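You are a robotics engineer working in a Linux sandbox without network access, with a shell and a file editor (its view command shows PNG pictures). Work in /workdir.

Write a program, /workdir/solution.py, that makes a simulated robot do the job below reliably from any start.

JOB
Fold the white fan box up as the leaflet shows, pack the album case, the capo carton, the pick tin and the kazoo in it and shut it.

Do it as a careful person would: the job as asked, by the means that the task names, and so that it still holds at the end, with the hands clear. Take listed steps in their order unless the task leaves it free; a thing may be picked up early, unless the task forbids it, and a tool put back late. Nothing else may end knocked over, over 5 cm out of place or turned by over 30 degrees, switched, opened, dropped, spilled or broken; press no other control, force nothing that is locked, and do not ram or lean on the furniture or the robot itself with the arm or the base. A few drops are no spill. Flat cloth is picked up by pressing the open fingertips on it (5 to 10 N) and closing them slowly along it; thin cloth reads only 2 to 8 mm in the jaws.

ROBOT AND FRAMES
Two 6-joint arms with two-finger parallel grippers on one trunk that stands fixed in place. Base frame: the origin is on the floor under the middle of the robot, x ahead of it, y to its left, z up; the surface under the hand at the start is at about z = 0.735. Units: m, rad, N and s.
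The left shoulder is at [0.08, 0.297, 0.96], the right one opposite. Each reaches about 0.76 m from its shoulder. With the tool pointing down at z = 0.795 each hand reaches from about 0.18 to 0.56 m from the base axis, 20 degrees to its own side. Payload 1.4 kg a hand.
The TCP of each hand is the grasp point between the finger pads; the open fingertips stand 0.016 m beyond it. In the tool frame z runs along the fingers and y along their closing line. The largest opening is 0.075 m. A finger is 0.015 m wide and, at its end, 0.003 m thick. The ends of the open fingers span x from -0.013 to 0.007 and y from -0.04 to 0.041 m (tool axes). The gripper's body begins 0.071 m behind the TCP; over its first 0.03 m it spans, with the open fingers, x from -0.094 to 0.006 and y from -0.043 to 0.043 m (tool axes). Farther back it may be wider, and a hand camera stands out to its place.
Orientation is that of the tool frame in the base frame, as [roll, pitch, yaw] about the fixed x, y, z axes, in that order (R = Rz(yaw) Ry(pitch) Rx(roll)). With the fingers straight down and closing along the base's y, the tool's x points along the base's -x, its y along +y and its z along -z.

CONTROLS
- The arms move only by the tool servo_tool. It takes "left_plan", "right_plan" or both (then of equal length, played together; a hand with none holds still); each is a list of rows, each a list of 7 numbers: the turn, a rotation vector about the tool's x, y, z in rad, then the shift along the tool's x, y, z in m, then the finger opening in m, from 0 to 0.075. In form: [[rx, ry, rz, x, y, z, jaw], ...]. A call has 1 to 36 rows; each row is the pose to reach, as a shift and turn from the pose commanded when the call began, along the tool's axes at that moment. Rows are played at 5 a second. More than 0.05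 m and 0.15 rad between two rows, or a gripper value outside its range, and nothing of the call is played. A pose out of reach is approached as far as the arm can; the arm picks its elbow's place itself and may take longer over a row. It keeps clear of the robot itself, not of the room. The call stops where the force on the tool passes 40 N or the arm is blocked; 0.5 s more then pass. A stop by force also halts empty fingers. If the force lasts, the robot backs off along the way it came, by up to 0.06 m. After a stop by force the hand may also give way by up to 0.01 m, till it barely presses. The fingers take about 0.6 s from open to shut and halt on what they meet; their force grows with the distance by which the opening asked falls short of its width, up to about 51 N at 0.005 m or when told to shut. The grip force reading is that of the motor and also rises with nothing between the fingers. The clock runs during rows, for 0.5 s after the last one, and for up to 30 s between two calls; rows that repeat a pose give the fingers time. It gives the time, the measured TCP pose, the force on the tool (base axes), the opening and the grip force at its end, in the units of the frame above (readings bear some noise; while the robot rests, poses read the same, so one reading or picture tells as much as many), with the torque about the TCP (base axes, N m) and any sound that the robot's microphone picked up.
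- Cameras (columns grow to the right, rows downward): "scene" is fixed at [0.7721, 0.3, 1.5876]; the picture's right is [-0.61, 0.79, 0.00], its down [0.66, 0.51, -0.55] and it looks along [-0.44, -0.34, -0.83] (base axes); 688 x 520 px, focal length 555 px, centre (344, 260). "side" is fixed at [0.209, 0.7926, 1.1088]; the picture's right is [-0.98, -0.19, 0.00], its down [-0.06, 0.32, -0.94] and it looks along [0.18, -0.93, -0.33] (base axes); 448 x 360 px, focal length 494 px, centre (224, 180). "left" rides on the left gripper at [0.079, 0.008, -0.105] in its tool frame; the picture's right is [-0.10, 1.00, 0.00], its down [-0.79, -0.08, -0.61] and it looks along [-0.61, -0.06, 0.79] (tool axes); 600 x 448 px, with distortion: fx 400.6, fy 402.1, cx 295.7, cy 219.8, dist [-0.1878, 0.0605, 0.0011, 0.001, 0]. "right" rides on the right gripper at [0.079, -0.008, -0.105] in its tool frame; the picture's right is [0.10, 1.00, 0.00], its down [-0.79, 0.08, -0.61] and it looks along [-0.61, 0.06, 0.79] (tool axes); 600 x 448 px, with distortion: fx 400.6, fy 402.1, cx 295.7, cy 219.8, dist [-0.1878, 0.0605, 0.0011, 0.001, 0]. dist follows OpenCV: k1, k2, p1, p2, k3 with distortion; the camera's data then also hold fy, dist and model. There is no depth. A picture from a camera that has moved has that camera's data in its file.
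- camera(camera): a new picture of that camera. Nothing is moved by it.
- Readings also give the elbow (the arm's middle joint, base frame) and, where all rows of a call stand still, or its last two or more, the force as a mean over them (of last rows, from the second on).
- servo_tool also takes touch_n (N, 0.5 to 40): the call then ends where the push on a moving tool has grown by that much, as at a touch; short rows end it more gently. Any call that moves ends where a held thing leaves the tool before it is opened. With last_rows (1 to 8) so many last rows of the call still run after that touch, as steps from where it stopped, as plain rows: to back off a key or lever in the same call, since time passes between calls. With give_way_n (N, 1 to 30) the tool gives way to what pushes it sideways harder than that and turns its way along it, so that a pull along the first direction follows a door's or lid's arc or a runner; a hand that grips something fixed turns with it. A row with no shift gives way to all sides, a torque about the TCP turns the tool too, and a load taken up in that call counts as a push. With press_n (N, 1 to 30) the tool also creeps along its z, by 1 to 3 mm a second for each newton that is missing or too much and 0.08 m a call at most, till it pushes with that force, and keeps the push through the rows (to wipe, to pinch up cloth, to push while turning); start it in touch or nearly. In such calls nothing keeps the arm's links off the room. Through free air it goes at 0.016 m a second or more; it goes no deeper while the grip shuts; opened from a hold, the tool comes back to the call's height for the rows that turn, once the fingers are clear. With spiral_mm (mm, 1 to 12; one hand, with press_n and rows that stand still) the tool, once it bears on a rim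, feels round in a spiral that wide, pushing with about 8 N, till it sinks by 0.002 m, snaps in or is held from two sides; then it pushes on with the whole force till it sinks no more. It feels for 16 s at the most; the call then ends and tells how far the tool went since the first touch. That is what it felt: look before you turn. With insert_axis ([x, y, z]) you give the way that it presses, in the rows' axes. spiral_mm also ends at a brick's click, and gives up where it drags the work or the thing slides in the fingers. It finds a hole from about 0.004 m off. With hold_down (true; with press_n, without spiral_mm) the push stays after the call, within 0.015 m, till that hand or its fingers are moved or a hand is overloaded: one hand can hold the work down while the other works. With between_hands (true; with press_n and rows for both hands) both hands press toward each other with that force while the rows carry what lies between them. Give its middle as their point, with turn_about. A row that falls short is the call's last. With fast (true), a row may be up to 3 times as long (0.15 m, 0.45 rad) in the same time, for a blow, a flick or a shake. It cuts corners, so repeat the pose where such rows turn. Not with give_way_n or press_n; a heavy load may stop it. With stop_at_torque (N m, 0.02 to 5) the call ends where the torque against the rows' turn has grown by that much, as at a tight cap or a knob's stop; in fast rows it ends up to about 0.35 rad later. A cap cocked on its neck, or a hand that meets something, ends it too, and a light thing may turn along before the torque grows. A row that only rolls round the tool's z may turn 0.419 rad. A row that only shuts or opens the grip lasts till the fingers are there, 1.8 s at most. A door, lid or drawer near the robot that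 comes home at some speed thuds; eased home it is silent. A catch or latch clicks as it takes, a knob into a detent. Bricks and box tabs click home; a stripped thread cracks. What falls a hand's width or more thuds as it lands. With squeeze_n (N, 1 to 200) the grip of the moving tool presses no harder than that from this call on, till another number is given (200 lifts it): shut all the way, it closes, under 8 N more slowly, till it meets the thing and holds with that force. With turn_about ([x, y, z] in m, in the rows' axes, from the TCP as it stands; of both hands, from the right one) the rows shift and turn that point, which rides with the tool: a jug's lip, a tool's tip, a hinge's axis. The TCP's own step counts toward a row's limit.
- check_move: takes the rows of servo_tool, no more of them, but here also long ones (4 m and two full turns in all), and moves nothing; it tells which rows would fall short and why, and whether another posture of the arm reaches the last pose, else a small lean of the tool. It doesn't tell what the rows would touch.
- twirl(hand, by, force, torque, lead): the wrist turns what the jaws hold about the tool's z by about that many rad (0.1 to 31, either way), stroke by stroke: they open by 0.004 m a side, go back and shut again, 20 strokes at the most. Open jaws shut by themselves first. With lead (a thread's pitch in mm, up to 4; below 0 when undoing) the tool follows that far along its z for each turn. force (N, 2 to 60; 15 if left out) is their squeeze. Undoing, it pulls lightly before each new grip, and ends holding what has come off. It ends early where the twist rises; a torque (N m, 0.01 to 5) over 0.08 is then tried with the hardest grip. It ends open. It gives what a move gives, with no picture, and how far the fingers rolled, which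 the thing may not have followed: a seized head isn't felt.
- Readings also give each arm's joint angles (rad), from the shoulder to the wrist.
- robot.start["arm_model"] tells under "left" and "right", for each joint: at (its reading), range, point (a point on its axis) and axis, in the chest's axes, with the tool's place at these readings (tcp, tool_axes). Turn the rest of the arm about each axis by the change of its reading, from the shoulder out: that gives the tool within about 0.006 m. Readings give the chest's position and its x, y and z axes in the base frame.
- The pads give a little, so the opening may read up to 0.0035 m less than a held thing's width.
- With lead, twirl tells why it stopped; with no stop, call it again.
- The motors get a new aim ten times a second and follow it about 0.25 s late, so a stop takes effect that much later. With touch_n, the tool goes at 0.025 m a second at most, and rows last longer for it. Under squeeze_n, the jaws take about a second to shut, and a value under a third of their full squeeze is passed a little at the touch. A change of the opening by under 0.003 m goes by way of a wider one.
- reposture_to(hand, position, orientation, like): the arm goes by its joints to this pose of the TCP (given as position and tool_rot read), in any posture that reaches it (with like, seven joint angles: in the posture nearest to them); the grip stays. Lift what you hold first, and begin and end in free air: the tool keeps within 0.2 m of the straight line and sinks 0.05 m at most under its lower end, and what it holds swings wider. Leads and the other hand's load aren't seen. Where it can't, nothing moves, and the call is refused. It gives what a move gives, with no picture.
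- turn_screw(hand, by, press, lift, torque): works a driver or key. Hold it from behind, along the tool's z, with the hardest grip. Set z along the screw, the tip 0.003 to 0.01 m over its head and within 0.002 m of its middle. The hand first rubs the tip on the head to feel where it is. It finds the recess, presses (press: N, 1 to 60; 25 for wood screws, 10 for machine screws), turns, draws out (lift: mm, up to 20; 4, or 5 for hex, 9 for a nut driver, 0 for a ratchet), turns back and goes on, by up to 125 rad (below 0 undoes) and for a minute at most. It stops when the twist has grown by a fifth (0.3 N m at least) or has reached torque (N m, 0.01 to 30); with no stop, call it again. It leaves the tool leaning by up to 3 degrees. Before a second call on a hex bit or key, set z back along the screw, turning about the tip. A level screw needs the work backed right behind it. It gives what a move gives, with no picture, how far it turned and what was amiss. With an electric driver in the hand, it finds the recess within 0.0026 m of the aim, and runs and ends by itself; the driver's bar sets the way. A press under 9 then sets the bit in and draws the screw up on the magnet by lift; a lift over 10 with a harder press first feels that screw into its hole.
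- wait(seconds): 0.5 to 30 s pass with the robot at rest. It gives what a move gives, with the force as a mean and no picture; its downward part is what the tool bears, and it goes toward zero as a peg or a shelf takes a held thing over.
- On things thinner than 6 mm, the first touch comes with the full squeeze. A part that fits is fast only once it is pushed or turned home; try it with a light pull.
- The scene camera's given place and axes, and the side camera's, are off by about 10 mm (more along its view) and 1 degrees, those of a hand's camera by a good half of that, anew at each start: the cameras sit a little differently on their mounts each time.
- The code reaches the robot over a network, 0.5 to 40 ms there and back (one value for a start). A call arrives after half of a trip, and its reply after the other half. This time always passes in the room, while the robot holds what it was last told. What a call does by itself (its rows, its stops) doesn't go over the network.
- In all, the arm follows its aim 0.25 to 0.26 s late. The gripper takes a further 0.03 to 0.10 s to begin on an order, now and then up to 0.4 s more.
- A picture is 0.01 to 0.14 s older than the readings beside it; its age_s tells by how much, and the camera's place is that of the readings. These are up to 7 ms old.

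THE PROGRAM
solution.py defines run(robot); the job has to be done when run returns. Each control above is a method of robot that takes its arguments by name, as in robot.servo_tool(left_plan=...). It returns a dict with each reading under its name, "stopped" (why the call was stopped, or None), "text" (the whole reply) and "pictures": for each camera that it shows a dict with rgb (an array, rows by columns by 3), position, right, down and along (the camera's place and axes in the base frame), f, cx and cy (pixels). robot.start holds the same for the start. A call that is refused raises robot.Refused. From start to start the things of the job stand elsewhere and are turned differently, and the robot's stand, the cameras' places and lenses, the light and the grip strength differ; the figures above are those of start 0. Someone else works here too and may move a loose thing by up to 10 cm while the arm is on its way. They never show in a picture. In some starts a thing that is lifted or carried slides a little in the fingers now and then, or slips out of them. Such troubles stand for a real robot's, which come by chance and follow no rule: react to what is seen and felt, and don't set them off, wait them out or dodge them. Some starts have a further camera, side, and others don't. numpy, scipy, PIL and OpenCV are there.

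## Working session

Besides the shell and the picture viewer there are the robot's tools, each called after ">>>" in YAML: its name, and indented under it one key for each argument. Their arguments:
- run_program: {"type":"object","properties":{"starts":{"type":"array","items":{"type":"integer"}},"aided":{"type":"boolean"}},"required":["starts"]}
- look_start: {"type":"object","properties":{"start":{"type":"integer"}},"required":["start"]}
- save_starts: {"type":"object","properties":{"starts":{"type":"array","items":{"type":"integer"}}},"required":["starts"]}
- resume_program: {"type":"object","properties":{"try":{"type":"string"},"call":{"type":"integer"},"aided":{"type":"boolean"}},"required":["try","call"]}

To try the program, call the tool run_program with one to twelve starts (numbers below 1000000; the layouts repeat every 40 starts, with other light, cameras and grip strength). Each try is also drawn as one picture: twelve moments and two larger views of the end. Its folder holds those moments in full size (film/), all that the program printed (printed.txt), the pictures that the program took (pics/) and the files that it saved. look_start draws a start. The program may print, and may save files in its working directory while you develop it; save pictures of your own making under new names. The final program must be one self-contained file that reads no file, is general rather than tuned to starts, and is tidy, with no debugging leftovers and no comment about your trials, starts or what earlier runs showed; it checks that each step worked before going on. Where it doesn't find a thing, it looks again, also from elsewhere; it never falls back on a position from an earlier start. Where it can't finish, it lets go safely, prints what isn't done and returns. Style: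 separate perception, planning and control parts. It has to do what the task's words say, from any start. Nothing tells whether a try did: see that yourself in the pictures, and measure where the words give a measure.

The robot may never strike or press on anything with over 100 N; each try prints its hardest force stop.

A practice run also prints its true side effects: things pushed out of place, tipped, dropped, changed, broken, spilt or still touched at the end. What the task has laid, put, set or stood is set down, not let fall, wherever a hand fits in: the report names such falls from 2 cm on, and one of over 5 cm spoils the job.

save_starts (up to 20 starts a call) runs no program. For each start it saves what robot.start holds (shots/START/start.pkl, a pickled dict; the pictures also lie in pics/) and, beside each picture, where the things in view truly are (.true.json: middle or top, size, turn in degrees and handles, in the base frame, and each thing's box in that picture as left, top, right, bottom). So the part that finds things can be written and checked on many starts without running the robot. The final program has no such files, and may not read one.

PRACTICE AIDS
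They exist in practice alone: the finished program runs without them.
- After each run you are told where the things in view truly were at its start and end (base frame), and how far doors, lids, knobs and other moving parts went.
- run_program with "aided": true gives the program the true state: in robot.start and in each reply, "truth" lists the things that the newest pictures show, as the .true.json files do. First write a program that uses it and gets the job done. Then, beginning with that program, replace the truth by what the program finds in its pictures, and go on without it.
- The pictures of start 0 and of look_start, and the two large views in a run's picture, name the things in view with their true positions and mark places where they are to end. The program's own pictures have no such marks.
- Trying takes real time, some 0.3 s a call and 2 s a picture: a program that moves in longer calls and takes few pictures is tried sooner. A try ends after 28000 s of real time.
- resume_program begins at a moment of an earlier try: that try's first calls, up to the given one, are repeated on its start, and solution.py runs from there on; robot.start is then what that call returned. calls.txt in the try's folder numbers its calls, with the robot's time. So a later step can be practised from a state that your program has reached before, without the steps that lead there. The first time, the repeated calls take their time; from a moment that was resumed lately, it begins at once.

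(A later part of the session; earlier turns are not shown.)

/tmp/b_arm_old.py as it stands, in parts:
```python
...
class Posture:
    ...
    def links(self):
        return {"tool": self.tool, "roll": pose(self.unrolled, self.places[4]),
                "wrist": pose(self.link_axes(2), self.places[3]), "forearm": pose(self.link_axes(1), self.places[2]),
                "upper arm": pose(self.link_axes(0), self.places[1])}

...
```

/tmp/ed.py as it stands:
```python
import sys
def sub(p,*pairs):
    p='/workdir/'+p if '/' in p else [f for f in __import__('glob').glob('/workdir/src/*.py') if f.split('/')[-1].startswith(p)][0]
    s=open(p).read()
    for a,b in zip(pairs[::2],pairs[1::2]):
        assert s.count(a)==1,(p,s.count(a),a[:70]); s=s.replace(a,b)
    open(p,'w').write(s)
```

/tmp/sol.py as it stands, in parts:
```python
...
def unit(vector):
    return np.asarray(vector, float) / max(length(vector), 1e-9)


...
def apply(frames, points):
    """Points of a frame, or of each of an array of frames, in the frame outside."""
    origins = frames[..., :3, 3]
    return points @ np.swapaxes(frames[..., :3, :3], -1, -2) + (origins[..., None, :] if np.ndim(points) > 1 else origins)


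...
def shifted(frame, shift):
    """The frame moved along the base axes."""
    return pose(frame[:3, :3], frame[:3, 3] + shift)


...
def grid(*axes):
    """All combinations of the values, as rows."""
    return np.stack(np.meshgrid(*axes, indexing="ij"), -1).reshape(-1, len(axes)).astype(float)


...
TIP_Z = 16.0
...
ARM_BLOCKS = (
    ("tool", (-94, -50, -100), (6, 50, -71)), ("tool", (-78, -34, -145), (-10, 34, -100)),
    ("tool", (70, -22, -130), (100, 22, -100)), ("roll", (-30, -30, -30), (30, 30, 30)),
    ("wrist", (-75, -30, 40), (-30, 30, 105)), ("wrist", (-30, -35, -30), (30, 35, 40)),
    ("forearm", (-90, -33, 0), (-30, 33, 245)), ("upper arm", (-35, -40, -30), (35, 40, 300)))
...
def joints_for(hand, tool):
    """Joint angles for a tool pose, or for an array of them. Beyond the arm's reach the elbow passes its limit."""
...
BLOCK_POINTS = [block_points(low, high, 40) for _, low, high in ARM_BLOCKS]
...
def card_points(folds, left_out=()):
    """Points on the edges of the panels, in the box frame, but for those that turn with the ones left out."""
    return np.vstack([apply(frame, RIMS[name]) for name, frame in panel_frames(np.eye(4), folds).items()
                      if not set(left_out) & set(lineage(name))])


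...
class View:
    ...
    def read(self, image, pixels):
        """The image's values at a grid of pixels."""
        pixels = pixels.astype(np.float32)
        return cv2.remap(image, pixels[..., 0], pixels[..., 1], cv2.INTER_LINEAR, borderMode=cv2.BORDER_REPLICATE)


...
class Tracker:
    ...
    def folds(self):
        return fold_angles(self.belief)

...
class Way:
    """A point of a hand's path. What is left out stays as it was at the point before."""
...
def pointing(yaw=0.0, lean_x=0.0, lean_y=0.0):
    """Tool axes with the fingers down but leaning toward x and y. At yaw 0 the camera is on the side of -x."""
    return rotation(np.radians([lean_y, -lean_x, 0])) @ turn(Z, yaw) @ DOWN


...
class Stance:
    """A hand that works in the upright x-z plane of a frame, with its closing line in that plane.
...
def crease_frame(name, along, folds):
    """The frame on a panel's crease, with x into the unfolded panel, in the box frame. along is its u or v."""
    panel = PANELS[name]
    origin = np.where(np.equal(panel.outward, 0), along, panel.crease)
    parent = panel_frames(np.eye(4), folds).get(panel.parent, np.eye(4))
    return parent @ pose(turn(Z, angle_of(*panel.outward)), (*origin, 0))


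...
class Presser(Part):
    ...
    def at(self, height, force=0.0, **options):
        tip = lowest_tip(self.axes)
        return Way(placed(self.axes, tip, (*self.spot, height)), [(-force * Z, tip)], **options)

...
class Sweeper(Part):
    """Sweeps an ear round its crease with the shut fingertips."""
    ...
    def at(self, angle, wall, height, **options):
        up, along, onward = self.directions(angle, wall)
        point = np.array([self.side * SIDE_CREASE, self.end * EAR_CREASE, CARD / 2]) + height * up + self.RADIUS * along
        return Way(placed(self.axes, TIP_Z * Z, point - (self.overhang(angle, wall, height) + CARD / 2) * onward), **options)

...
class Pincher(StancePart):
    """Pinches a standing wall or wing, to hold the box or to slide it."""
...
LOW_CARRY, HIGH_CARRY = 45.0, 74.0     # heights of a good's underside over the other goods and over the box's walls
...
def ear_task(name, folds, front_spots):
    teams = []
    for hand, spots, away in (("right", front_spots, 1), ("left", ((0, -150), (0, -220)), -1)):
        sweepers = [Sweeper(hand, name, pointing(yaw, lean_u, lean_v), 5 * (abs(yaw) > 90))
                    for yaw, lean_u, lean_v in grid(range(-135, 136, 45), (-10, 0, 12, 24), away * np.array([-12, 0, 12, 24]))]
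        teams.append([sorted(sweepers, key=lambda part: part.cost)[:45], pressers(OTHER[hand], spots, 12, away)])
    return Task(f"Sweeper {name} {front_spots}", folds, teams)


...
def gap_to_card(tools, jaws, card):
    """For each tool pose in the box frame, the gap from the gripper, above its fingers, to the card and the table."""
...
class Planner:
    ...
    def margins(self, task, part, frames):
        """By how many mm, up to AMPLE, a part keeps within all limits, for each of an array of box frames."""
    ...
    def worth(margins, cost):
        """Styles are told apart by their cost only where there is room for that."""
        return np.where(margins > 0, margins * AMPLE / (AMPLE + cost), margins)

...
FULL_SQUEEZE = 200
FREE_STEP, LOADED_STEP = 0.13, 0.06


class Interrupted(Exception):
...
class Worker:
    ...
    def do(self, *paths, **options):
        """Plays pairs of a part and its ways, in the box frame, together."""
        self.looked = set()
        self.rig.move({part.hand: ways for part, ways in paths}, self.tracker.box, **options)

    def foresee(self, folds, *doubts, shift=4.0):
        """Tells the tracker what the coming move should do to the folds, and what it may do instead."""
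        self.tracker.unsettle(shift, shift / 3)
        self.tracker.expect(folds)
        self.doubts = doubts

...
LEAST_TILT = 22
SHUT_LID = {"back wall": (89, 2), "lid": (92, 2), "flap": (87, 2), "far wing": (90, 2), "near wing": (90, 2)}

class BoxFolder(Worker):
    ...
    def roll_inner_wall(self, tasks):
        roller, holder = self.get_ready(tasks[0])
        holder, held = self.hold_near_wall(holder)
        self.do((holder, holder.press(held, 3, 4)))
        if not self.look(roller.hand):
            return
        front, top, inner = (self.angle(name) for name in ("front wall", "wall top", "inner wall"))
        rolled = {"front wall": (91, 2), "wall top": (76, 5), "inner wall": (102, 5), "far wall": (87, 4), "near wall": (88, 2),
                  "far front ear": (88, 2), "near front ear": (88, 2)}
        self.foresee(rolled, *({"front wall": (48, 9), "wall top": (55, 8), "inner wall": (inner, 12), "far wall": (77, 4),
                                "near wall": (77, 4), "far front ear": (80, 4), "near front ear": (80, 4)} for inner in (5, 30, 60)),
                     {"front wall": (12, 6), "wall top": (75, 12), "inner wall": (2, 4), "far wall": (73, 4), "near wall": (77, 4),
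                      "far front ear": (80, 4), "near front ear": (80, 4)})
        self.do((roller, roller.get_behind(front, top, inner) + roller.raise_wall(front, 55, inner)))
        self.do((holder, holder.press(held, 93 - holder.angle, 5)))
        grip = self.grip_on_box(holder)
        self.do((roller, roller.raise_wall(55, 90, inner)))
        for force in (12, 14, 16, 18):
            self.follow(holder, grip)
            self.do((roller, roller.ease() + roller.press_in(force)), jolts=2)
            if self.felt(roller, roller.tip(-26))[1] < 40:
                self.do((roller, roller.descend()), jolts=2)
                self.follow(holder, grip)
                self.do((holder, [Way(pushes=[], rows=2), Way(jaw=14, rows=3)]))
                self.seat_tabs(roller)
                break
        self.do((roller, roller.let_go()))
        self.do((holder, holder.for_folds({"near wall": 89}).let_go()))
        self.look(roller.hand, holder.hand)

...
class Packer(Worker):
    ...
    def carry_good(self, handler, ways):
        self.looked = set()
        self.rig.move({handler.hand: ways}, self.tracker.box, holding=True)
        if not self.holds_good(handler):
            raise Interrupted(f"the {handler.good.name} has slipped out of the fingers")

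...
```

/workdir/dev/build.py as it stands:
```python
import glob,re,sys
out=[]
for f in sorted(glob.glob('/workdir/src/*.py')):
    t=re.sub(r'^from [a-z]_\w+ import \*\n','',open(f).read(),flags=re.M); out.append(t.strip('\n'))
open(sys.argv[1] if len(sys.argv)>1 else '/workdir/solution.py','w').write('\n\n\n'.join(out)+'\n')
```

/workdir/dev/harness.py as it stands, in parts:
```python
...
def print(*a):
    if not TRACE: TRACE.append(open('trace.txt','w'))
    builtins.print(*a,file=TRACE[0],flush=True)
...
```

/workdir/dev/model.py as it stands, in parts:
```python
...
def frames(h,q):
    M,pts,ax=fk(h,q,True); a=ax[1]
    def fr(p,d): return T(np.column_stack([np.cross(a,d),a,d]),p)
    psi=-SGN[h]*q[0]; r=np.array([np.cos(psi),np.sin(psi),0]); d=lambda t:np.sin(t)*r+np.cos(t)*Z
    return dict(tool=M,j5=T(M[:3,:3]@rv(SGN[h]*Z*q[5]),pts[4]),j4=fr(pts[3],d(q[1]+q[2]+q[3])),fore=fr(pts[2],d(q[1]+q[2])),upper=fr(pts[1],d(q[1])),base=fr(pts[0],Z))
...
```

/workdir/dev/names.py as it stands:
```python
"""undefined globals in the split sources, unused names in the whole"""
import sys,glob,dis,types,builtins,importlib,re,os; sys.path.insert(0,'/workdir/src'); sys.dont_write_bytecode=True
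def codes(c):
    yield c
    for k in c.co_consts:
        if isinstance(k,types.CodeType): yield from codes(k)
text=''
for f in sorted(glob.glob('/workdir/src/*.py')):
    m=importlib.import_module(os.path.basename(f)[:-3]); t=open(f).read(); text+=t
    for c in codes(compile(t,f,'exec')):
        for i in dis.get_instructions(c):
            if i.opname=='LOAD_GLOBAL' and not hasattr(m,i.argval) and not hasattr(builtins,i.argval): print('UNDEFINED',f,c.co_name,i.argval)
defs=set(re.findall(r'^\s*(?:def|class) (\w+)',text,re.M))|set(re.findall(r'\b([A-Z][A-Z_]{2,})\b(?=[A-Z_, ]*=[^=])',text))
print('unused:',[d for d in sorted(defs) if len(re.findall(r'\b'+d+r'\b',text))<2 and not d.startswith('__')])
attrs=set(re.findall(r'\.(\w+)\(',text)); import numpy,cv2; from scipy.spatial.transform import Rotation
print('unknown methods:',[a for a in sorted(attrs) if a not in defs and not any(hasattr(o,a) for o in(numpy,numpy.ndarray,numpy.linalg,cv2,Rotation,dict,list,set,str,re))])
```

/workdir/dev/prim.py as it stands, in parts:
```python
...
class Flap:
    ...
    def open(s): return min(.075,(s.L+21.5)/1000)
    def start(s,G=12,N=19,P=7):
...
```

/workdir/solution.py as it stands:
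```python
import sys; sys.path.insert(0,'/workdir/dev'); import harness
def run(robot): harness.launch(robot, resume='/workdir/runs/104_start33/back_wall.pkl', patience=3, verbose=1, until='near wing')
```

```bash
cd /workdir && cp -r src /tmp/src_before_wrap && cat > dev/wrap.py <<'E'
"""breaks lines over 120 columns inside brackets; keeps the AST"""
import ast,glob,io,tokenize
def once(text,skip):
    lines=text.split('\n'); toks=list(tokenize.generate_tokens(io.StringIO(text).readline))
    for n,l in enumerate(lines,1):
        if len(l)<=120 or l in skip: continue
        stack=[]; opts=[]; prev=None
        for i,t in enumerate(toks):
            if t.start[0]>n: break
            if t.start[0]==n and stack and prev and prev.end[0]==n and t.type!=tokenize.NL and t.string not in ')]}':
                kind=0 if t.string=='for' else 1 if prev.string==',' else 2 if t.string in('if','else') else 4 if t.string in '+-*' and l[t.start[1]-1]==' ' and l[t.end[1]]==' ' else None
                if kind is not None and not stack[-1][2]:
                    col=stack[-1][0]; a=l[:t.start[1]].rstrip(); b=' '*col+l[t.start[1]:]
                    if len(a)<=120 and len(b)<=120: opts.append((3*len(stack)+kind+stack[-1][1]+abs(len(a)-len(b))/45,a,b))
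            if t.type==tokenize.OP and t.string in '([{':
                nxt=toks[i+1]; is_index=t.string=='[' and prev and (prev.type==tokenize.NAME and prev.string not in('in','return','else') or prev.string in ')]')
                stack.append([t.end[1] if nxt.type!=tokenize.NL else toks[i+2].start[1],0,is_index])
            elif t.type==tokenize.OP and t.string in ')]}': stack.pop()
            elif t.string=='for' and stack: stack[-1][1]=0
            prev=t
        if not opts: skip.add(l); continue
        _,a,b=min(opts); lines[n-1:n]=[a,b]; print(a); print(b); print()
        return '\n'.join(lines)
for f in sorted(glob.glob('/workdir/src/*.py')):
    old=text=open(f).read(); skip=set()
    while (new:=once(text,skip)): text=new
    assert ast.dump(ast.parse(old))==ast.dump(ast.parse(text)); open(f,'w').write(text)
    for l in skip: print('!!',f[13:17],l)
E
python dev/wrap.py
```

```text
    return points @ np.swapaxes(frames[..., :3, :3], -1,
                                -2) + (origins[..., None, :] if np.ndim(points) > 1 else origins)

        chain = ((turret, 2, -side), (upper_arm, 1, 1), (forearm, 1, 1),
                 (wrist, 1, 1), (roll, 0, -side), (roll, 2, -side))

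        cloud = np.concatenate([apply(one.links[block[0]], points) for block, points in zip(ARM_BLOCKS, BLOCK_POINTS)],
                               -2)

!! d_go     tints: tuple           # for each of its colours, the logs of red over green and of green over blue, and their spreads
        local = apply(to_camera @ frame,
                      PANEL_SAMPLES[name][0][PANEL_SAMPLES[name][2] < len(PANELS[name].outline)] + CARD / 2 * Z)

    bins = (np.clip(6 * (colour[..., 1] - 2), 0, 23).astype(int),
            np.clip(25 * (colour[..., 0] - colour[..., 2]) + 10, 0, 39).astype(int))

    values, cells, seen = (array[::FINE_CELL, ::FINE_CELL]
                           for array in (likeness_map(*looks, good) * seen, cells, seen))

    behind_card, _ = card_on_rays(panel_frames(inverse(frame) @ box_frame(belief), fold_angles(belief)),
                                  eye, cells[near])

!! g_go     """For a grid of points in a frame: the logs of their colours and of a white, the sharpness, and which are in sight."""
            edges = unmasked(box_edges(view, camera_pose(belief, view), box_frame(belief), fold_angles(belief)),
                             view, free)

        count = way.rows or int(np.ceil(max(distance / way.stride, angle / 6,
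                                            length((next_wrench - wrench)[:3]) / 4, 1)))

        pushes = [self.push(-pull, -self.PRESS * (1 - share), self.outer(width)),
                  self.push(0, -self.PRESS * share, self.inner(width))]

            self.standing(x - step, self.opening - 3.5 * step, -3, 0.4, 3, jaw=self.opening - 3.5 * step, rows=2)
            for step in (1, 2, 3)]

            pushes = [self.push(*(-on_panel - [0, self.PRESS]), self.inner(width)),
                      self.push(*on_panel, self.outer(width))]

        return Way(placed(self.axes, TIP_Z * Z, point - (self.overhang(angle, wall, height) + CARD / 2) * onward),
                   **options)

        return Way(placed(self.axes, TIP_Z * Z,
                          point - ((blade[blade @ up < 15] @ inward).max() + CARD / 2 + gap) * inward), **options)

        return [raised(outside, 50), Way(rows=2), outside,
                self.on_wall(92, pushes=[(-2 * self.side * X, TIP_Z * Z)], stride=8),

        return [self.pinched(-15, force=(0, -3)), Way(jaw=45, rows=3),
                self.way(self.HINGE + 12, 110, -15, self.tip(), pushes=[])]

        return [self.outer_finger(26, -33, 54, (-5, 1 - force)),
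                self.outer_finger(9, -31, 52, (-3.5, -force), 5), Way(rows=3)]

        return self.way(*(polar(160, angle) + polar(height, angle + 90) + [-END_CREASE, 1.5]),
                        -25, self.tip(), **options)

            rooms = np.array([np.min(side * x[(np.abs(y - along) < 16) & (side * x > 0)], initial=99)
                              for side in (-1, 1)])

        return [Way(jaw=opening, rows=4), self.at(3, (0, 0), rows=2),
                self.at(30, stride=8), self.at(65), self.in_view(110)]

!! i_st     """Bends the crease of the wall top well over, with the jaws as a fork. Only then will the tabs drop into their slots."""
    alongs = {facing: {"wall": (-20, 25, -50), "wing": (-220,),
                       "flap": facing * np.array([-12, -38, 8])}[name.split()[-1]]

             for hand in HANDS for facing in (-1, 1)
             for order, along in enumerate(alongs[facing]) for lean in (0, 10, 20, -10)]

                    for yaw, lean_u,
                    lean_v in grid(range(-135, 136, 45), (-10, 0, 12, 24), away * np.array([-12, 0, 12, 24]))]

    pinchers = [Pincher(name, folds[name],
                        Stance(hand, crease_frame(name, along, folds), facing, lean), 0.1 * abs(lean))

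                                     for hand in HANDS for spot in spots
                                     for yaw in (-90, 0, 90) for lean in (0, 20, 35)]]])

    parts = [Looker(hand, np.add(spot, (u, v)),
                    pointing(yaw + turned, lean_u + 10 * lean, lean_v - 8 * SIDE[hand] * lean),

            for facing in (-1, 1) for lean in leans
            for tilt in tilts if good.size[0] * abs(sin(tilt)) < good.size[2] - 2.5]

    parts = handlers(good, placer.hand, frame, placer.stance.lean + np.array([0, -8, 8]),
                     range(-36, 37, 6), 7 if in_box else 13)

    stages["tray"] = [Task("Leveller", {**TILTED, **WINGS_UP},
                           [[[Leveller(*stance) for stance in front_stances((-30, 0))]]])]

            self.previews[part] = tools, wrenches, jaws, gap_to_card(tools, jaws,
                                                                     card_points(task.folds, part.works)).min()

            teams = [np.min([np.max([self.worth(self.margins(task, part, frames[free]), part.cost) for part in parts],
                                    0)

            options += [(min(worths), sum(worths), parts)
                        for worths, parts in (zip(*c) for c in itertools.product(*ranks))]

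                    options.append((min(worth, other) * (1 + 0.02 * (worth + other))
                                    if other > 0 else other, (picker, placer)))

        for (task, step), share in ((pinching, 1), (pinching, 0.7), (dragging, 1),
                                    (pinching, 0.4), (dragging, 0.5), (pinching, 0.2)):

                turned = np.abs(joints_for(hand, command.tool) - joints_for(hand, last[hand])) * [1, 1, 1, 0.7,
                                                                                                  0.7, 0.5]

            rows += [{hand: replace(command, tool=between(last[hand], command.tool, share))
                      for hand, command in goal.items()}

SURVEY = {"right": ((0, 0, 0, 0, 170), (55, 0, 0, 40, 120), (90, 20, 0, -40, 100),
                    (-50, 0, 0, -220, 130), (15, 10, 25, 0, 110)),

        states = [{"base": (share * tilt, 0.3 + 0.4 * share * tilt), "back wall": ((1 - share) * tilt, 6)}
                  for share in shares]

        aimed, measured = (apply(tool, TIP_Z * Z)
                           for tool in (self.rig.aimed(part.hand).tool, self.rig.measured(part.hand)))

        pushes = None if isinstance(part, Pincher) else [(part.force * (0.45 * unit((places[-1] - start) * [1, 1, 0])
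                                                                        - Z), TIP_Z * Z)]

        rolled = {"front wall": (91, 2), "wall top": (76, 5),
                  "inner wall": (102, 5), "far wall": (87, 4), "near wall": (88, 2),

        self.foresee(rolled,
                     *({"front wall": (48, 9), "wall top": (55, 8), "inner wall": (inner, 12), "far wall": (77, 4),

                                "near wall": (77, 4), "far front ear": (80, 4), "near front ear": (80, 4)}
                       for inner in (5, 30, 60)),

                     {"front wall": (12, 6), "wall top": (75, 12),
                      "inner wall": (2, 4), "far wall": (73, 4), "near wall": (77, 4),

        stages = [(v, 88, (-push, -0.2 * push), 55, (0.8 * push, -3.5 - 0.3 * push))
                  for v, push in ((84, 2), (76, 5), (68, 5.5))]

        stages += [(67, z, (-5.5, 0), lid, (4.5, -press))
                   for lid, z, press in ((61, 80, 7), (67, 72, 8), (73, 68, 10), (79, 68, 12))]

!! m_fo         """Looks at what a folding move has done. A tilted tray may have tipped back, and its lid up against the hand."""
        around = [("right", box - 150 * Y), ("left", board + 130 * Y),
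                  ("left", board - 100 * X), ("left", board + 100 * X)]

            sighting = other != good and sight_resting_good(self.tracker.belief, self.planner.room,
                                                            view, other, middle, 100)

        self.carry_good(picker,
                        [Way(shifted(here, max(0, HIGH_CARRY + 20 - here[2, 3]) * Z), [], 0), picker.at(HIGH_CARRY)])
```

```bash
cd /workdir && PYTHONPATH=dev:$PYTHONPATH python - <<'E'
from ed import sub
sub('a_', '''    return points @ np.swapaxes(frames[..., :3, :3], -1,
                                -2) + (origins[..., None, :] if np.ndim(points) > 1 else origins)''',
'''    turned = points @ np.swapaxes(frames[..., :3, :3], -1, -2)
    return turned + (origins[..., None, :] if np.ndim(points) > 1 else origins)''')
sub('b_', '''np.concatenate([apply(one.links[block[0]], points) for block, points in zip(ARM_BLOCKS, BLOCK_POINTS)],
                               -2)''', '''np.concatenate([apply(one.links[block[0]], points)
                                for block, points in zip(ARM_BLOCKS, BLOCK_POINTS)], -2)''')
sub('d_', "# for each of its colours, the logs of red over green and of green over blue, and their spreads", "# for each colour, the logs of red over green and of green over blue, and their spreads")
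sub('g_go', '"""For a grid of points in a frame: the logs of their colours and of a white, the sharpness, and which are in sight."""',
 '"""For a grid of points in a frame: the logs of their colours and of a white, the sharpness, and which are seen."""')
sub('i_', '''"""Bends the crease of the wall top well over, with the jaws as a fork. Only then will the tabs drop into their slots."""''',
 '''"""Bends the crease of the wall top well over, with the jaws as a fork, so that the tabs can reach their slots."""''')
sub('m_', '''"""Looks at what a folding move has done. A tilted tray may have tipped back, and its lid up against the hand."""''',
 '''"""Looks at what a folding move has done. A tilted tray may have tipped back, raising the lid to the hand."""''')
sub('j_', '''        sweepers = [Sweeper(hand, name, pointing(yaw, lean_u, lean_v), 5 * (abs(yaw) > 90))
                    for yaw, lean_u,
                    lean_v in grid(range(-135, 136, 45), (-10, 0, 12, 24), away * np.array([-12, 0, 12, 24]))]
''', '''        styles = grid(range(-135, 136, 45), (-10, 0, 12, 24), away * np.array([-12, 0, 12, 24]))
        sweepers = [Sweeper(hand, name, pointing(yaw, *leans), 5 * (abs(yaw) > 90)) for yaw, *leans in styles]
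''', '''    pinchers = [Pincher(name, folds[name],
                        Stance(hand, crease_frame(name, along, folds), facing, lean), 0.1 * abs(lean))
''', '''    pinchers = [Pincher(name, folds[name], Stance(hand, crease_frame(name, along, folds), facing, lean), abs(lean) / 10)
''', '''            self.previews[part] = tools, wrenches, jaws, gap_to_card(tools, jaws,
                                                                     card_points(task.folds, part.works)).min()
''', '''            gap = gap_to_card(tools, jaws, card_points(task.folds, part.works)).min()
            self.previews[part] = tools, wrenches, jaws, gap
''', '''            teams = [np.min([np.max([self.worth(self.margins(task, part, frames[free]), part.cost) for part in parts],
                                    0)
                             for parts in team], 0) for team in task.teams]
''', '''            teams = [np.min([np.max([self.worth(self.margins(task, part, frames[free]), part.cost)
                                     for part in parts], 0) for parts in team], 0) for team in task.teams]
''', '''                    options.append((min(worth, other) * (1 + 0.02 * (worth + other))
                                    if other > 0 else other, (picker, placer)))
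''', '''                    both = min(worth, other) * (1 + 0.02 * (worth + other)) if other > 0 else other
                    options.append((both, (picker, placer)))
''')
sub('k_', '''                turned = np.abs(joints_for(hand, command.tool) - joints_for(hand, last[hand])) * [1, 1, 1, 0.7,
                                                                                                  0.7, 0.5]
''', '''                turned = np.abs(joints_for(hand, command.tool) - joints_for(hand, last[hand])) * JOINT_SLOWNESS
''', '''FREE_STEP, LOADED_STEP = 0.13, 0.06
''', '''FREE_STEP, LOADED_STEP = 0.13, 0.06
JOINT_SLOWNESS = np.array([1, 1, 1, 0.7, 0.7, 0.5])
''')
sub('l_', '''        pushes = None if isinstance(part, Pincher) else [(part.force * (0.45 * unit((places[-1] - start) * [1, 1, 0])
                                                                        - Z), TIP_Z * Z)]
''', '''        heading = unit((places[-1] - start) * [1, 1, 0])
        pushes = None if isinstance(part, Pincher) else [(part.force * (0.45 * heading - Z), TIP_Z * Z)]
''')
import re
t=open('src/m_fold.py').read()
a=t.index('        rolled = {"front wall"'); b=t.index('        self.do((roller, roller.get_behind')
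t=t[:a]+'''        self.foresee(ROLLED, *UNROLLED)
'''+t[b:]
t=t.replace('''SHUT_LID =''','''# Angles with their spreads: what the rolling of the inner wall should leave, what it may leave instead, a shut lid.
ROLLED = {"front wall": (91, 2), "wall top": (76, 5), "inner wall": (102, 5), "far wall": (87, 4), "near wall": (88, 2),
          "far front ear": (88, 2), "near front ear": (88, 2)}
SLACK_SIDES = {"far wall": (77, 4), "near wall": (77, 4), "far front ear": (80, 4), "near front ear": (80, 4)}
UNROLLED = (*({**SLACK_SIDES, "front wall": (48, 9), "wall top": (55, 8), "inner wall": (inner, 12)}
              for inner in (5, 30, 60)),
            {**SLACK_SIDES, "front wall": (12, 6), "wall top": (75, 12), "inner wall": (2, 4), "far wall": (73, 4)})
SHUT_LID =''',1)
open('src/m_fold.py','w').write(t)
sub('n_', '''        self.carry_good(picker,
                        [Way(shifted(here, max(0, HIGH_CARRY + 20 - here[2, 3]) * Z), [], 0), picker.at(HIGH_CARRY)])
''', '''        lifted = Way(shifted(here, max(0, HIGH_CARRY + 20 - here[2, 3]) * Z), [], 0)
        self.carry_good(picker, [lifted, picker.at(HIGH_CARRY)])
''')
E
grep -n "def unit" -A3 src/a_geometry.py; python dev/names.py; python dev/build.py /tmp/sol.py; awk 'length>120' /tmp/sol.py; sed -n 1,60p /tmp/sol.py; grep -n -i "start [0-9]\|run [0-9]\|trial\|debug\|earlier\|TODO\|print(" /tmp/sol.py; python - <<'E'
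import ast,collections
t=ast.parse(open('/tmp/sol.py').read()); c=collections.Counter()
for n in t.body:
    if isinstance(n,(ast.FunctionDef,ast.ClassDef)): c[n.name]+=1
    elif isinstance(n,ast.Assign):
        for x in ast.walk(ast.Tuple(n.targets,ast.Store())):
            if isinstance(x,ast.Name): c[x.id]+=1
print([k for k,v in c.items() if v>1])
E
```

```text
52:def unit(vector):
53-    return np.asarray(vector, float) / max(length(vector), 1e-9)
54-
55-
unused: ['run']
unknown methods: ['camera', 'default_rng', 'group', 'product', 'reposture_to', 'servo_tool', 'standard_normal']
"""Folds the white fan box, packs the four goods into it and shuts it.

Lengths are in mm, forces in N, joint angles in rad and all other angles in degrees.
The box frame has its origin on the table under the middle of the box's base, u (x) toward the far side wall,
v (y) toward the front wall and z up.

Parts: geometry, models (arm, box, goods), perception, planning, control, skills and the job itself.
"""
import copy
import itertools
import re
from contextlib import suppress
from dataclasses import dataclass, field, replace

import cv2
import numpy as np
from scipy.ndimage import gaussian_filter1d, maximum_filter1d
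from scipy.spatial.transform import Rotation

# ======================================================================================================================
# Geometry
# ======================================================================================================================

X, Y, Z = np.eye(3)
TABLE_Z = 735.0


class Unfinished(Exception):
    """A step of the job could not be done."""


def sin(degrees):
    return np.sin(np.radians(degrees))


def cos(degrees):
    return np.cos(np.radians(degrees))


def angle_of(x, y):
    return np.degrees(np.arctan2(y, x))


def wrap(degrees, period=360):
    return (degrees + period / 2) % period - period / 2


def length(vector):
    return float(np.linalg.norm(vector))


def unit(vector):
    return np.asarray(vector, float) / max(length(vector), 1e-9)


def cross(a, b):
    return np.array([a[1] * b[2] - a[2] * b[1], a[2] * b[0] - a[0] * b[2], a[0] * b[1] - a[1] * b[0]])


def rotation(vector):
3565:        print("The box is folded, packed and shut.")
3567:        print(f"Stopped, as {reason}. Not done: {', '.join(step[0] for step in job.steps) or 'all steps'}.")
[]
```

```bash
cd /workdir && python dev/build.py && cp solution.py /workdir/dev/built_106.py && python -c "import ast;ast.parse(open('solution.py').read())" && python -c "import sys; sys.dont_write_bytecode=True; import solution"
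```

```text
(no output)
```

>>> run_program:
  starts: [74,77,40,44,50,70,79,59,65,76,42,54]

```text
start 74: the program ran to its end; ended at 1012 s after 413 calls; force stops 0; side effects: none; picture: runs/106_start74/film.png
truly, at the start (base frame, m): white fan box middle [0.543, -0.138, 0.736], turned 151.0 degrees; album case middle [0.456, 0.22, 0.754], turned -91.0 degrees; white fan box inside top [0.542, -0.139, 0.738], turned 151.0 degrees; capo carton middle [0.532, 0.22, 0.755], turned -88.0 degrees; pick tin middle [0.378, 0.22, 0.753], turned -94.0 degrees; kazoo middle [0.602, 0.22, 0.756], turned -94.0 degrees; white fan box right back ear middle [0.388, -0.175, 0.736], turned to 0.0 degrees (shut 90.0, open 0.0); white fan box right side middle [0.44, -0.081, 0.736], turned to 0.0 degrees (shut 90.0, open 0.0); white fan box right lid wing middle [0.346, -0.274, 0.736], turned to 0.0 degrees (shut 90.0, open 0.0); white fan box right front ear middle [0.492, 0.013, 0.736], turned to -0.0 degrees (shut 90.0, open 0.0); white fan box back wall middle [0.491, -0.233, 0.736], turned to -0.0 degrees (shut 90.0, open 0.0); white fan box lid middle [0.441, -0.323, 0.736], turned to 0.0 degrees (shut 90.0, open 0.0); white fan box front wall middle [0.595, -0.043, 0.736], turned to -0.0 degrees (shut 90.0, open 0.0); white fan box wall top middle [0.61, -0.017, 0.736], turned to -0.0 degrees (shut 90.0, open 0.0); white fan box inner wall middle [0.624, 0.009, 0.736], turned to -0.0 degrees (shut 90.0, open 0.0); white fan box lid flap middle [0.394, -0.409, 0.736], turned to 0.0 degrees (shut 90.0, open 0.0)
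truly, at the end (base frame, m): white fan box middle [0.382, -0.017, 0.736], turned 172.0 degrees; album case middle [0.334, -0.047, 0.748], turned -99.0 degrees; white fan box inside top [0.382, -0.019, 0.738], turned 172.0 degrees; capo carton middle [0.365, 0.019, 0.749], turned -8.0 degrees; pick tin middle [0.39, -0.055, 0.747], turned -97.0 degrees; kazoo middle [0.441, -0.034, 0.75], turned -102.0 degrees; goods board middle [0.49, 0.22, 0.739], turned -90.0 degrees; white fan box right back ear middle [0.309, -0.086, 0.763], turned to 89.5 degrees (shut 90.0, open 0.0); white fan box back wall middle [0.37, -0.099, 0.763], turned to 87.6 degrees (shut 90.0, open 0.0); white fan box right front ear middle [0.331, 0.069, 0.763], turned to 89.6 degrees (shut 90.0, open 0.0); white fan box wall top middle [0.393, 0.06, 0.79], turned to 82.2 degrees (shut 90.0, open 0.0); white fan box left back ear middle [0.433, -0.104, 0.763], turned to 89.5 degrees (shut 90.0, open 0.0); white fan box front wall middle [0.393, 0.064, 0.763], turned to 89.5 degrees (shut 90.0, open 0.0); white fan box inner wall middle [0.392, 0.057, 0.764], turned to 97.0 degrees (shut 90.0, open 0.0); white fan box lid flap middle [0.392, 0.052, 0.767], turned to 87.3 degrees (shut 90.0, open 0.0); white fan box lid middle [0.381, -0.024, 0.789], turned to 92.5 degrees (shut 90.0, open 0.0)
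truly, parts that move: white fan box right back ear turns from 90 (shut) to 0 (open) degrees: 0 at the start, -0.5 to 140.7 on the way, 89.5 at the end; white fan box right side turns from 90 (shut) to 0 (open) degrees: 0 at the start, 0 to 130.7 on the way, 89.5 at the end; white fan box right lid wing turns from 90 (shut) to 0 (open) degrees: 0 at the start, 0 to 154.8 on the way, 91.2 at the end; white fan box right front ear turns from 90 (shut) to 0 (open) degrees: -0 at the start, -1 to 141.5 on the way, 89.6 at the end; white fan box back wall turns from 90 (shut) to 0 (open) degrees: -0 at the start, -0.9 to 90.5 on the way, 87.6 at the end; white fan box lid turns from 90 (shut) to 0 (open) degrees: 0 at the start, -1.5 to 92.5 on the way, 92.5 at the end; white fan box front wall turns from 90 (shut) to 0 (open) degrees: -0 at the start, -0.1 to 90.5 on the way, 89.5 at the end; white fan box wall top turns from 90 (shut) to 0 (open) degrees: -0 at the start, -0.2 to 107 on the way, 82.2 at the end
The box is folded, packed and shut.

start 77: the program ran to its end; ended at 872 s after 356 calls; force stops 1, the hardest at 40 N; side effects: none; picture: runs/106_start77/film.png
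truly, at the start (base frame, m): white fan box middle [0.423, -0.205, 0.736], turned -163.0 degrees; album case middle [0.406, 0.17, 0.754], turned -91.0 degrees; white fan box inside top [0.423, -0.207, 0.738], turned -163.0 degrees; capo carton middle [0.482, 0.17, 0.755], turned -88.0 degrees; pick tin middle [0.328, 0.17, 0.753], turned -95.0 degrees; kazoo middle [0.552, 0.17, 0.756], turned -94.0 degrees; goods board middle [0.44, 0.17, 0.739], turned -90.0 degrees; white fan box right front ear middle [0.279, -0.136, 0.736], turned to -0.0 degrees (shut 90.0, open 0.0); white fan box right side middle [0.309, -0.239, 0.736], turned to 0.0 degrees (shut 90.0, open 0.0); white fan box front wall middle [0.392, -0.102, 0.736], turned to -0.0 degrees (shut 90.0, open 0.0); white fan box wall top middle [0.383, -0.073, 0.736], turned to -0.0 degrees (shut 90.0, open 0.0); white fan box inner wall middle [0.375, -0.045, 0.736], turned to -0.0 degrees (shut 90.0, open 0.0); white fan box right back ear middle [0.34, -0.342, 0.736], turned to 0.0 degrees (shut 90.0, open 0.0); white fan box left front ear middle [0.505, -0.069, 0.736], turned to -0.0 degrees (shut 90.0, open 0.0); white fan box back wall middle [0.453, -0.309, 0.736], turned to -0.0 degrees (shut 90.0, open 0.0); white fan box left side middle [0.536, -0.172, 0.736], turned to 0.0 degrees (shut 90.0, open 0.0)
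truly, at the end (base frame, m): white fan box middle [0.395, -0.106, 0.737], turned -174.0 degrees; album case middle [0.406, 0.17, 0.754], turned -91.0 degrees; white fan box inside top [0.395, -0.108, 0.738], turned -174.0 degrees; capo carton middle [0.482, 0.17, 0.755], turned -88.0 degrees; pick tin middle [0.328, 0.17, 0.753], turned -95.0 degrees; kazoo middle [0.552, 0.17, 0.756], turned -94.0 degrees; white fan box right lid wing middle [0.31, -0.33, 0.737], turned to 0.2 degrees (shut 90.0, open 0.0); white fan box right back ear middle [0.332, -0.193, 0.771], turned to 86.9 degrees (shut 90.0, open 0.0); white fan box lid flap middle [0.427, -0.414, 0.737], turned to 0.1 degrees (shut 90.0, open 0.0); white fan box lid middle [0.417, -0.316, 0.736], turned to 0.1 degrees (shut 90.0, open 0.0); white fan box back wall middle [0.406, -0.214, 0.737], turned to -0.1 degrees (shut 90.0, open 0.0); white fan box right side middle [0.296, -0.116, 0.762], turned to 72.7 degrees (shut 90.0, open 0.0); white fan box left back ear middle [0.472, -0.179, 0.769], turned to 85.8 degrees (shut 90.0, open 0.0); white fan box left lid wing middle [0.524, -0.308, 0.737], turned to 0.7 degrees (shut 90.0, open 0.0); goods board middle [0.44, 0.17, 0.739], turned -90.0 degrees; white fan box right front ear middle [0.315, -0.03, 0.77], turned to 79.1 degrees (shut 90.0, open 0.0)
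truly, parts that move: white fan box right front ear turns from 90 (shut) to 0 (open) degrees: -0 at the start, -0.3 to 137.2 on the way, 79.1 at the end; white fan box right side turns from 90 (shut) to 0 (open) degrees: 0 at the start, 0 to 129.3 on the way, 72.7 at the end; white fan box front wall turns from 90 (shut) to 0 (open) degrees: -0 at the start, -1.1 to 89.9 on the way, 12 at the end; white fan box wall top turns from 90 (shut) to 0 (open) degrees: -0 at the start, -0.1 to 106.5 on the way, 28.1 at the end; white fan box inner wall turns from 90 (shut) to 0 (open) degrees: -0 at the start, -0.1 to 111.1 on the way, 27.5 at the end; white fan box right back ear turns from 90 (shut) to 0 (open) degrees: 0 at the start, -0.2 to 150.2 on the way, 86.9 at the end; white fan box left front ear turns from 90 (shut) to 0 (open) degrees: -0 at the start, -0 to 140 on the way, 81.4 at the end; white fan box back wall turns from 90 (shut) to 0 (open) degrees: -0 at the start, -0.6 to 0.6 on the way, -0.1 at the end
Stopped, as the step with the inner wall didn't succeed. Not done: inner wall, back wall, near wing, far wing, flap, wings, tray, album case, capo carton, pick tin, kazoo, contents, lid.

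start 40: the program ran to its end; ended at 1117 s after 459 calls; force stops 0; side effects: none; picture: runs/106_start40/film.png
truly, at the start (base frame, m): white fan box middle [0.335, -0.064, 0.736], turned -172.0 degrees; album case middle [0.357, 0.255, 0.754], turned -84.0 degrees; white fan box inside top [0.335, -0.066, 0.738], turned -172.0 degrees; capo carton middle [0.432, 0.265, 0.755], turned -81.0 degrees; pick tin middle [0.279, 0.245, 0.753], turned -87.0 degrees; kazoo middle [0.501, 0.274, 0.756], turned -86.0 degrees; goods board middle [0.39, 0.259, 0.739], turned -82.0 degrees; white fan box right side middle [0.218, -0.081, 0.736], turned to 0.0 degrees (shut 90.0, open 0.0); white fan box right front ear middle [0.203, 0.026, 0.736], turned to -0.0 degrees (shut 90.0, open 0.0); white fan box front wall middle [0.32, 0.043, 0.736], turned to -0.0 degrees (shut 90.0, open 0.0); white fan box wall top middle [0.316, 0.073, 0.736], turned to -0.0 degrees (shut 90.0, open 0.0); white fan box right back ear middle [0.233, -0.187, 0.736], turned to 0.0 degrees (shut 90.0, open 0.0); white fan box back wall middle [0.35, -0.171, 0.736], turned to -0.0 degrees (shut 90.0, open 0.0); white fan box inner wall middle [0.312, 0.102, 0.736], turned to 0.0 degrees (shut 90.0, open 0.0); white fan box left side middle [0.452, -0.048, 0.736], turned to 0.0 degrees (shut 90.0, open 0.0); white fan box left front ear middle [0.437, 0.059, 0.736], turned to -0.0 degrees (shut 90.0, open 0.0)
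truly, at the end (base frame, m): white fan box middle [0.542, 0.089, 0.736], turned -172.0 degrees; album case middle [0.499, 0.059, 0.748], turned -79.0 degrees; white fan box inside top [0.542, 0.087, 0.738], turned -172.0 degrees; capo carton middle [0.52, 0.123, 0.749], turned 5.0 degrees; pick tin middle [0.557, 0.053, 0.747], turned -69.0 degrees; kazoo middle [0.6, 0.087, 0.75], turned -84.0 degrees; goods board middle [0.39, 0.259, 0.739], turned -82.0 degrees; white fan box wall top middle [0.532, 0.166, 0.789], turned to 92.0 degrees (shut 90.0, open 0.0); white fan box front wall middle [0.531, 0.17, 0.763], turned to 89.5 degrees (shut 90.0, open 0.0); white fan box inner wall middle [0.532, 0.163, 0.763], turned to 87.2 degrees (shut 90.0, open 0.0); white fan box right side middle [0.451, 0.076, 0.763], turned to 89.4 degrees (shut 90.0, open 0.0)
truly, parts that move: white fan box right side turns from 90 (shut) to 0 (open) degrees: 0 at the start, 0 to 130.9 on the way, 89.4 at the end; white fan box right front ear turns from 90 (shut) to 0 (open) degrees: -0 at the start, -0 to 138 on the way, 89.6 at the end; white fan box front wall turns from 90 (shut) to 0 (open) degrees: -0 at the start, -0.9 to 90.5 on the way, 89.5 at the end; white fan box wall top turns from 90 (shut) to 0 (open) degrees: -0 at the start, -0.1 to 107.7 on the way, 92 at the end; white fan box right back ear turns from 90 (shut) to 0 (open) degrees: 0 at the start, -0.2 to 147.1 on the way, 86.9 at the end; white fan box back wall turns from 90 (shut) to 0 (open) degrees: -0 at the start, -0.5 to 90.5 on the way, 51.9 at the end; white fan box inner wall turns from 90 (shut) to 0 (open) degrees: 0 at the start, 0 to 98.7 on the way, 87.2 at the end; white fan box left side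 turns from 90 (shut) to 0 (open) degrees: 0 at the start, -0.1 to 131.1 on the way, 89.4 at the end
Stopped, as the step with the lid didn't succeed. Not done: lid.

start 44: the program ran to its end; ended at 1070 s after 435 calls; force stops 0; side effects: none; picture: runs/106_start44/film.png
truly, at the start (base frame, m): white fan box middle [0.381, -0.185, 0.736], turned 138.0 degrees; album case middle [0.356, 0.17, 0.754], turned -91.0 degrees; white fan box inside top [0.38, -0.186, 0.738], turned 138.0 degrees; capo carton middle [0.432, 0.17, 0.755], turned -88.0 degrees; pick tin middle [0.278, 0.17, 0.753], turned -95.0 degrees; kazoo middle [0.502, 0.17, 0.756], turned -94.0 degrees; goods board middle [0.39, 0.17, 0.739], turned -90.0 degrees; white fan box right front ear middle [0.365, -0.026, 0.736], turned to -0.0 degrees (shut 90.0, open 0.0); white fan box right side middle [0.293, -0.106, 0.736], turned to 0.0 degrees (shut 90.0, open 0.0); white fan box right back ear middle [0.221, -0.186, 0.736], turned to 0.0 degrees (shut 90.0, open 0.0); white fan box back wall middle [0.309, -0.266, 0.736], turned to -0.0 degrees (shut 90.0, open 0.0); white fan box inner wall middle [0.493, -0.06, 0.736], turned to 0.0 degrees (shut 90.0, open 0.0); white fan box front wall middle [0.453, -0.104, 0.736], turned to -0.0 degrees (shut 90.0, open 0.0); white fan box wall top middle [0.473, -0.082, 0.736], turned to -0.0 degrees (shut 90.0, open 0.0); white fan box right lid wing middle [0.158, -0.273, 0.736], turned to 0.0 degrees (shut 90.0, open 0.0); white fan box lid middle [0.24, -0.342, 0.736], turned to -0.0 degrees (shut 90.0, open 0.0)
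truly, at the end (base frame, m): white fan box middle [0.402, -0.092, 0.736], turned 177.0 degrees; album case middle [0.353, -0.125, 0.748], turned -96.0 degrees; white fan box inside top [0.402, -0.094, 0.738], turned 177.0 degrees; capo carton middle [0.382, -0.058, 0.749], turned -3.0 degrees; pick tin middle [0.414, -0.131, 0.747], turned -93.0 degrees; kazoo middle [0.46, -0.105, 0.75], turned -93.0 degrees; white fan box right back ear middle [0.336, -0.167, 0.763], turned to 89.6 degrees (shut 90.0, open 0.0); white fan box back wall middle [0.398, -0.174, 0.763], turned to 89.8 degrees (shut 90.0, open 0.0); goods board middle [0.39, 0.17, 0.739], turned -90.0 degrees; white fan box left back ear middle [0.46, -0.173, 0.763], turned to 89.6 degrees (shut 90.0, open 0.0); white fan box right lid wing middle [0.315, -0.091, 0.766], turned to 91.1 degrees (shut 90.0, open 0.0); white fan box lid middle [0.402, -0.097, 0.786], turned to 92.5 degrees (shut 90.0, open 0.0); white fan box right side middle [0.31, -0.088, 0.763], turned to 89.5 degrees (shut 90.0, open 0.0); white fan box left lid wing middle [0.488, -0.099, 0.766], turned to 90.3 degrees (shut 90.0, open 0.0); white fan box left side middle [0.493, -0.096, 0.763], turned to 89.5 degrees (shut 90.0, open 0.0); white fan box wall top middle [0.405, -0.014, 0.79], turned to 81.1 degrees (shut 90.0, open 0.0)
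truly, parts that move: white fan box right front ear turns from 90 (shut) to 0 (open) degrees: -0 at the start, -0.6 to 139.1 on the way, 89.6 at the end; white fan box right side turns from 90 (shut) to 0 (open) degrees: 0 at the start, 0 to 127.8 on the way, 89.5 at the end; white fan box right back ear turns from 90 (shut) to 0 (open) degrees: 0 at the start, -0.1 to 148.6 on the way, 89.6 at the end; white fan box back wall turns from 90 (shut) to 0 (open) degrees: -0 at the start, -0.4 to 90.5 on the way, 89.8 at the end; white fan box inner wall turns from 90 (shut) to 0 (open) degrees: 0 at the start, 0 to 109.1 on the way, 98 at the end; white fan box front wall turns from 90 (shut) to 0 (open) degrees: -0 at the start, -0.3 to 90.5 on the way, 89.5 at the end; white fan box wall top turns from 90 (shut) to 0 (open) degrees: -0 at the start, -0.1 to 108.2 on the way, 81.1 at the end; white fan box right lid wing turns from 90 (shut) to 0 (open) degrees: 0 at the start, 0 to 154.6 on the way, 91.1 at the end
The box is folded, packed and shut.

start 50: the program ran to its end; ended at 1214 s after 491 calls; force stops 0; side effects: none; picture: runs/106_start50/film.png
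truly, at the start (base frame, m): white fan box middle [0.348, -0.158, 0.736], turned 162.0 degrees; album case middle [0.358, 0.159, 0.754], turned -92.0 degrees; white fan box inside top [0.348, -0.16, 0.738], turned 162.0 degrees; capo carton middle [0.434, 0.157, 0.755], turned -89.0 degrees; pick tin middle [0.28, 0.16, 0.753], turned -95.0 degrees; kazoo middle [0.504, 0.156, 0.756], turned -95.0 degrees; white fan box right side middle [0.236, -0.123, 0.736], turned to 0.0 degrees (shut 90.0, open 0.0); white fan box right front ear middle [0.268, -0.02, 0.736], turned to -0.0 degrees (shut 90.0, open 0.0); white fan box front wall middle [0.381, -0.055, 0.736], turned to -0.0 degrees (shut 90.0, open 0.0); white fan box wall top middle [0.39, -0.026, 0.736], turned to -0.0 degrees (shut 90.0, open 0.0); white fan box right back ear middle [0.203, -0.225, 0.736], turned to 0.0 degrees (shut 90.0, open 0.0); white fan box inner wall middle [0.399, 0.002, 0.736], turned to -0.0 degrees (shut 90.0, open 0.0); goods board middle [0.392, 0.158, 0.739], turned -91.0 degrees; white fan box back wall middle [0.316, -0.261, 0.736], turned to -0.0 degrees (shut 90.0, open 0.0); white fan box left side middle [0.461, -0.194, 0.736], turned to 0.0 degrees (shut 90.0, open 0.0); white fan box left front ear middle [0.493, -0.091, 0.736], turned to -0.0 degrees (shut 90.0, open 0.0)
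truly, at the end (base frame, m): white fan box middle [0.409, -0.123, 0.736], turned -178.0 degrees; album case middle [0.368, -0.161, 0.748], turned -88.0 degrees; white fan box inside top [0.409, -0.125, 0.738], turned -178.0 degrees; capo carton middle [0.385, -0.09, 0.749], turned 2.0 degrees; pick tin middle [0.424, -0.159, 0.747], turned -87.0 degrees; kazoo middle [0.467, -0.135, 0.75], turned -89.0 degrees; white fan box right back ear middle [0.349, -0.203, 0.763], turned to 89.5 degrees (shut 90.0, open 0.0); white fan box back wall middle [0.411, -0.205, 0.763], turned to 87.6 degrees (shut 90.0, open 0.0); white fan box right lid wing middle [0.322, -0.129, 0.769], turned to 90.6 degrees (shut 90.0, open 0.0); white fan box right side middle [0.317, -0.126, 0.763], turned to 89.5 degrees (shut 90.0, open 0.0); white fan box lid middle [0.409, -0.13, 0.789], turned to 92.4 degrees (shut 90.0, open 0.0); white fan box left back ear middle [0.474, -0.199, 0.763], turned to 89.5 degrees (shut 90.0, open 0.0); goods board middle [0.391, 0.158, 0.739], turned -91.0 degrees; white fan box left lid wing middle [0.496, -0.124, 0.769], turned to 91.4 degrees (shut 90.0, open 0.0); white fan box left side middle [0.501, -0.12, 0.763], turned to 89.5 degrees (shut 90.0, open 0.0); white fan box right front ear middle [0.344, -0.046, 0.763], turned to 89.6 degrees (shut 90.0, open 0.0)
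truly, parts that move: white fan box right side turns from 90 (shut) to 0 (open) degrees: 0 at the start, 0 to 130.7 on the way, 89.5 at the end; white fan box right front ear turns from 90 (shut) to 0 (open) degrees: -0 at the start, -0 to 138.5 on the way, 89.6 at the end; white fan box front wall turns from 90 (shut) to 0 (open) degrees: -0 at the start, -0.8 to 90.5 on the way, 89.5 at the end; white fan box wall top turns from 90 (shut) to 0 (open) degrees: -0 at the start, -0.1 to 107.2 on the way, 82.1 at the end; white fan box right back ear turns from 90 (shut) to 0 (open) degrees: 0 at the start, -0.1 to 149.2 on the way, 89.5 at the end; white fan box inner wall turns from 90 (shut) to 0 (open) degrees: -0 at the start, -0.1 to 98.9 on the way, 97 at the end; white fan box back wall turns from 90 (shut) to 0 (open) degrees: -0 at the start, -0.2 to 90.5 on the way, 87.6 at the end; white fan box left side turns from 90 (shut) to 0 (open) degrees: 0 at the start, 0 to 130.9 on the way, 89.5 at the end
The box is folded, packed and shut.

start 70: the program ran to its end; ended at 1041 s after 412 calls; force stops 0; side effects: none; picture: runs/106_start70/film.png
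truly, at the start (base frame, m): white fan box middle [0.28, -0.201, 0.736], turned -171.0 degrees; album case middle [0.306, 0.17, 0.754], turned -91.0 degrees; white fan box inside top [0.281, -0.202, 0.738], turned -171.0 degrees; capo carton middle [0.382, 0.17, 0.755], turned -88.0 degrees; pick tin middle [0.228, 0.17, 0.753], turned -94.0 degrees; kazoo middle [0.452, 0.17, 0.756], turned -94.0 degrees; goods board middle [0.34, 0.17, 0.739], turned -90.0 degrees; white fan box left front ear middle [0.381, -0.077, 0.736], turned to -0.0 degrees (shut 90.0, open 0.0); white fan box front wall middle [0.264, -0.093, 0.736], turned to -0.0 degrees (shut 90.0, open 0.0); white fan box wall top middle [0.26, -0.064, 0.736], turned to -0.0 degrees (shut 90.0, open 0.0); white fan box inner wall middle [0.255, -0.035, 0.736], turned to 0.0 degrees (shut 90.0, open 0.0); white fan box left side middle [0.397, -0.183, 0.736], turned to 0.0 degrees (shut 90.0, open 0.0); white fan box right side middle [0.164, -0.218, 0.736], turned to 0.0 degrees (shut 90.0, open 0.0); white fan box left back ear middle [0.413, -0.289, 0.736], turned to 0.0 degrees (shut 90.0, open 0.0); white fan box back wall middle [0.297, -0.308, 0.736], turned to -0.0 degrees (shut 90.0, open 0.0); white fan box right back ear middle [0.18, -0.324, 0.736], turned to 0.0 degrees (shut 90.0, open 0.0)
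truly, at the end (base frame, m): white fan box middle [0.402, -0.101, 0.736], turned 179.0 degrees; album case middle [0.357, -0.135, 0.748], turned -93.0 degrees; white fan box inside top [0.402, -0.102, 0.738], turned 179.0 degrees; capo carton middle [0.383, -0.066, 0.749], turned -1.0 degrees; pick tin middle [0.418, -0.144, 0.747], turned 91.0 degrees; kazoo middle [0.464, -0.115, 0.75], turned -92.0 degrees; white fan box right back ear middle [0.339, -0.178, 0.763], turned to 89.5 degrees (shut 90.0, open 0.0); goods board middle [0.34, 0.17, 0.739], turned -90.0 degrees; white fan box back wall middle [0.401, -0.183, 0.763], turned to 87.7 degrees (shut 90.0, open 0.0); white fan box left back ear middle [0.464, -0.18, 0.763], turned to 89.5 degrees (shut 90.0, open 0.0); white fan box right lid wing middle [0.316, -0.104, 0.767], turned to 91.8 degrees (shut 90.0, open 0.0); white fan box right side middle [0.311, -0.099, 0.763], turned to 89.6 degrees (shut 90.0, open 0.0); white fan box lid middle [0.402, -0.108, 0.787], turned to 94.0 degrees (shut 90.0, open 0.0); white fan box left lid wing middle [0.488, -0.106, 0.767], turned to 93.4 degrees (shut 90.0, open 0.0); white fan box left side middle [0.494, -0.102, 0.763], turned to 89.6 degrees (shut 90.0, open 0.0); white fan box wall top middle [0.403, -0.022, 0.79], turned to 83.4 degrees (shut 90.0, open 0.0)
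truly, parts that move: white fan box left front ear turns from 90 (shut) to 0 (open) degrees: -0 at the start, -1.6 to 139.7 on the way, 89.6 at the end; white fan box front wall turns from 90 (shut) to 0 (open) degrees: -0 at the start, -1.2 to 90.7 on the way, 89.5 at the end; white fan box wall top turns from 90 (shut) to 0 (open) degrees: -0 at the start, -0.1 to 106.8 on the way, 83.4 at the end; white fan box inner wall turns from 90 (shut) to 0 (open) degrees: 0 at the start, 0 to 98.6 on the way, 95.8 at the end; white fan box left side turns from 90 (shut) to 0 (open) degrees: 0 at the start, 0 to 135.1 on the way, 89.6 at the end; white fan box right side turns from 90 (shut) to 0 (open) degrees: 0 at the start, 0 to 130.1 on the way, 89.6 at the end; white fan box left back ear turns from 90 (shut) to 0 (open) degrees: 0 at the start, -1.6 to 149.2 on the way, 89.5 at the end; white fan box back wall turns from 90 (shut) to 0 (open) degrees: -0 at the start, -0.2 to 90.5 on the way, 87.7 at the end
The box is folded, packed and shut.

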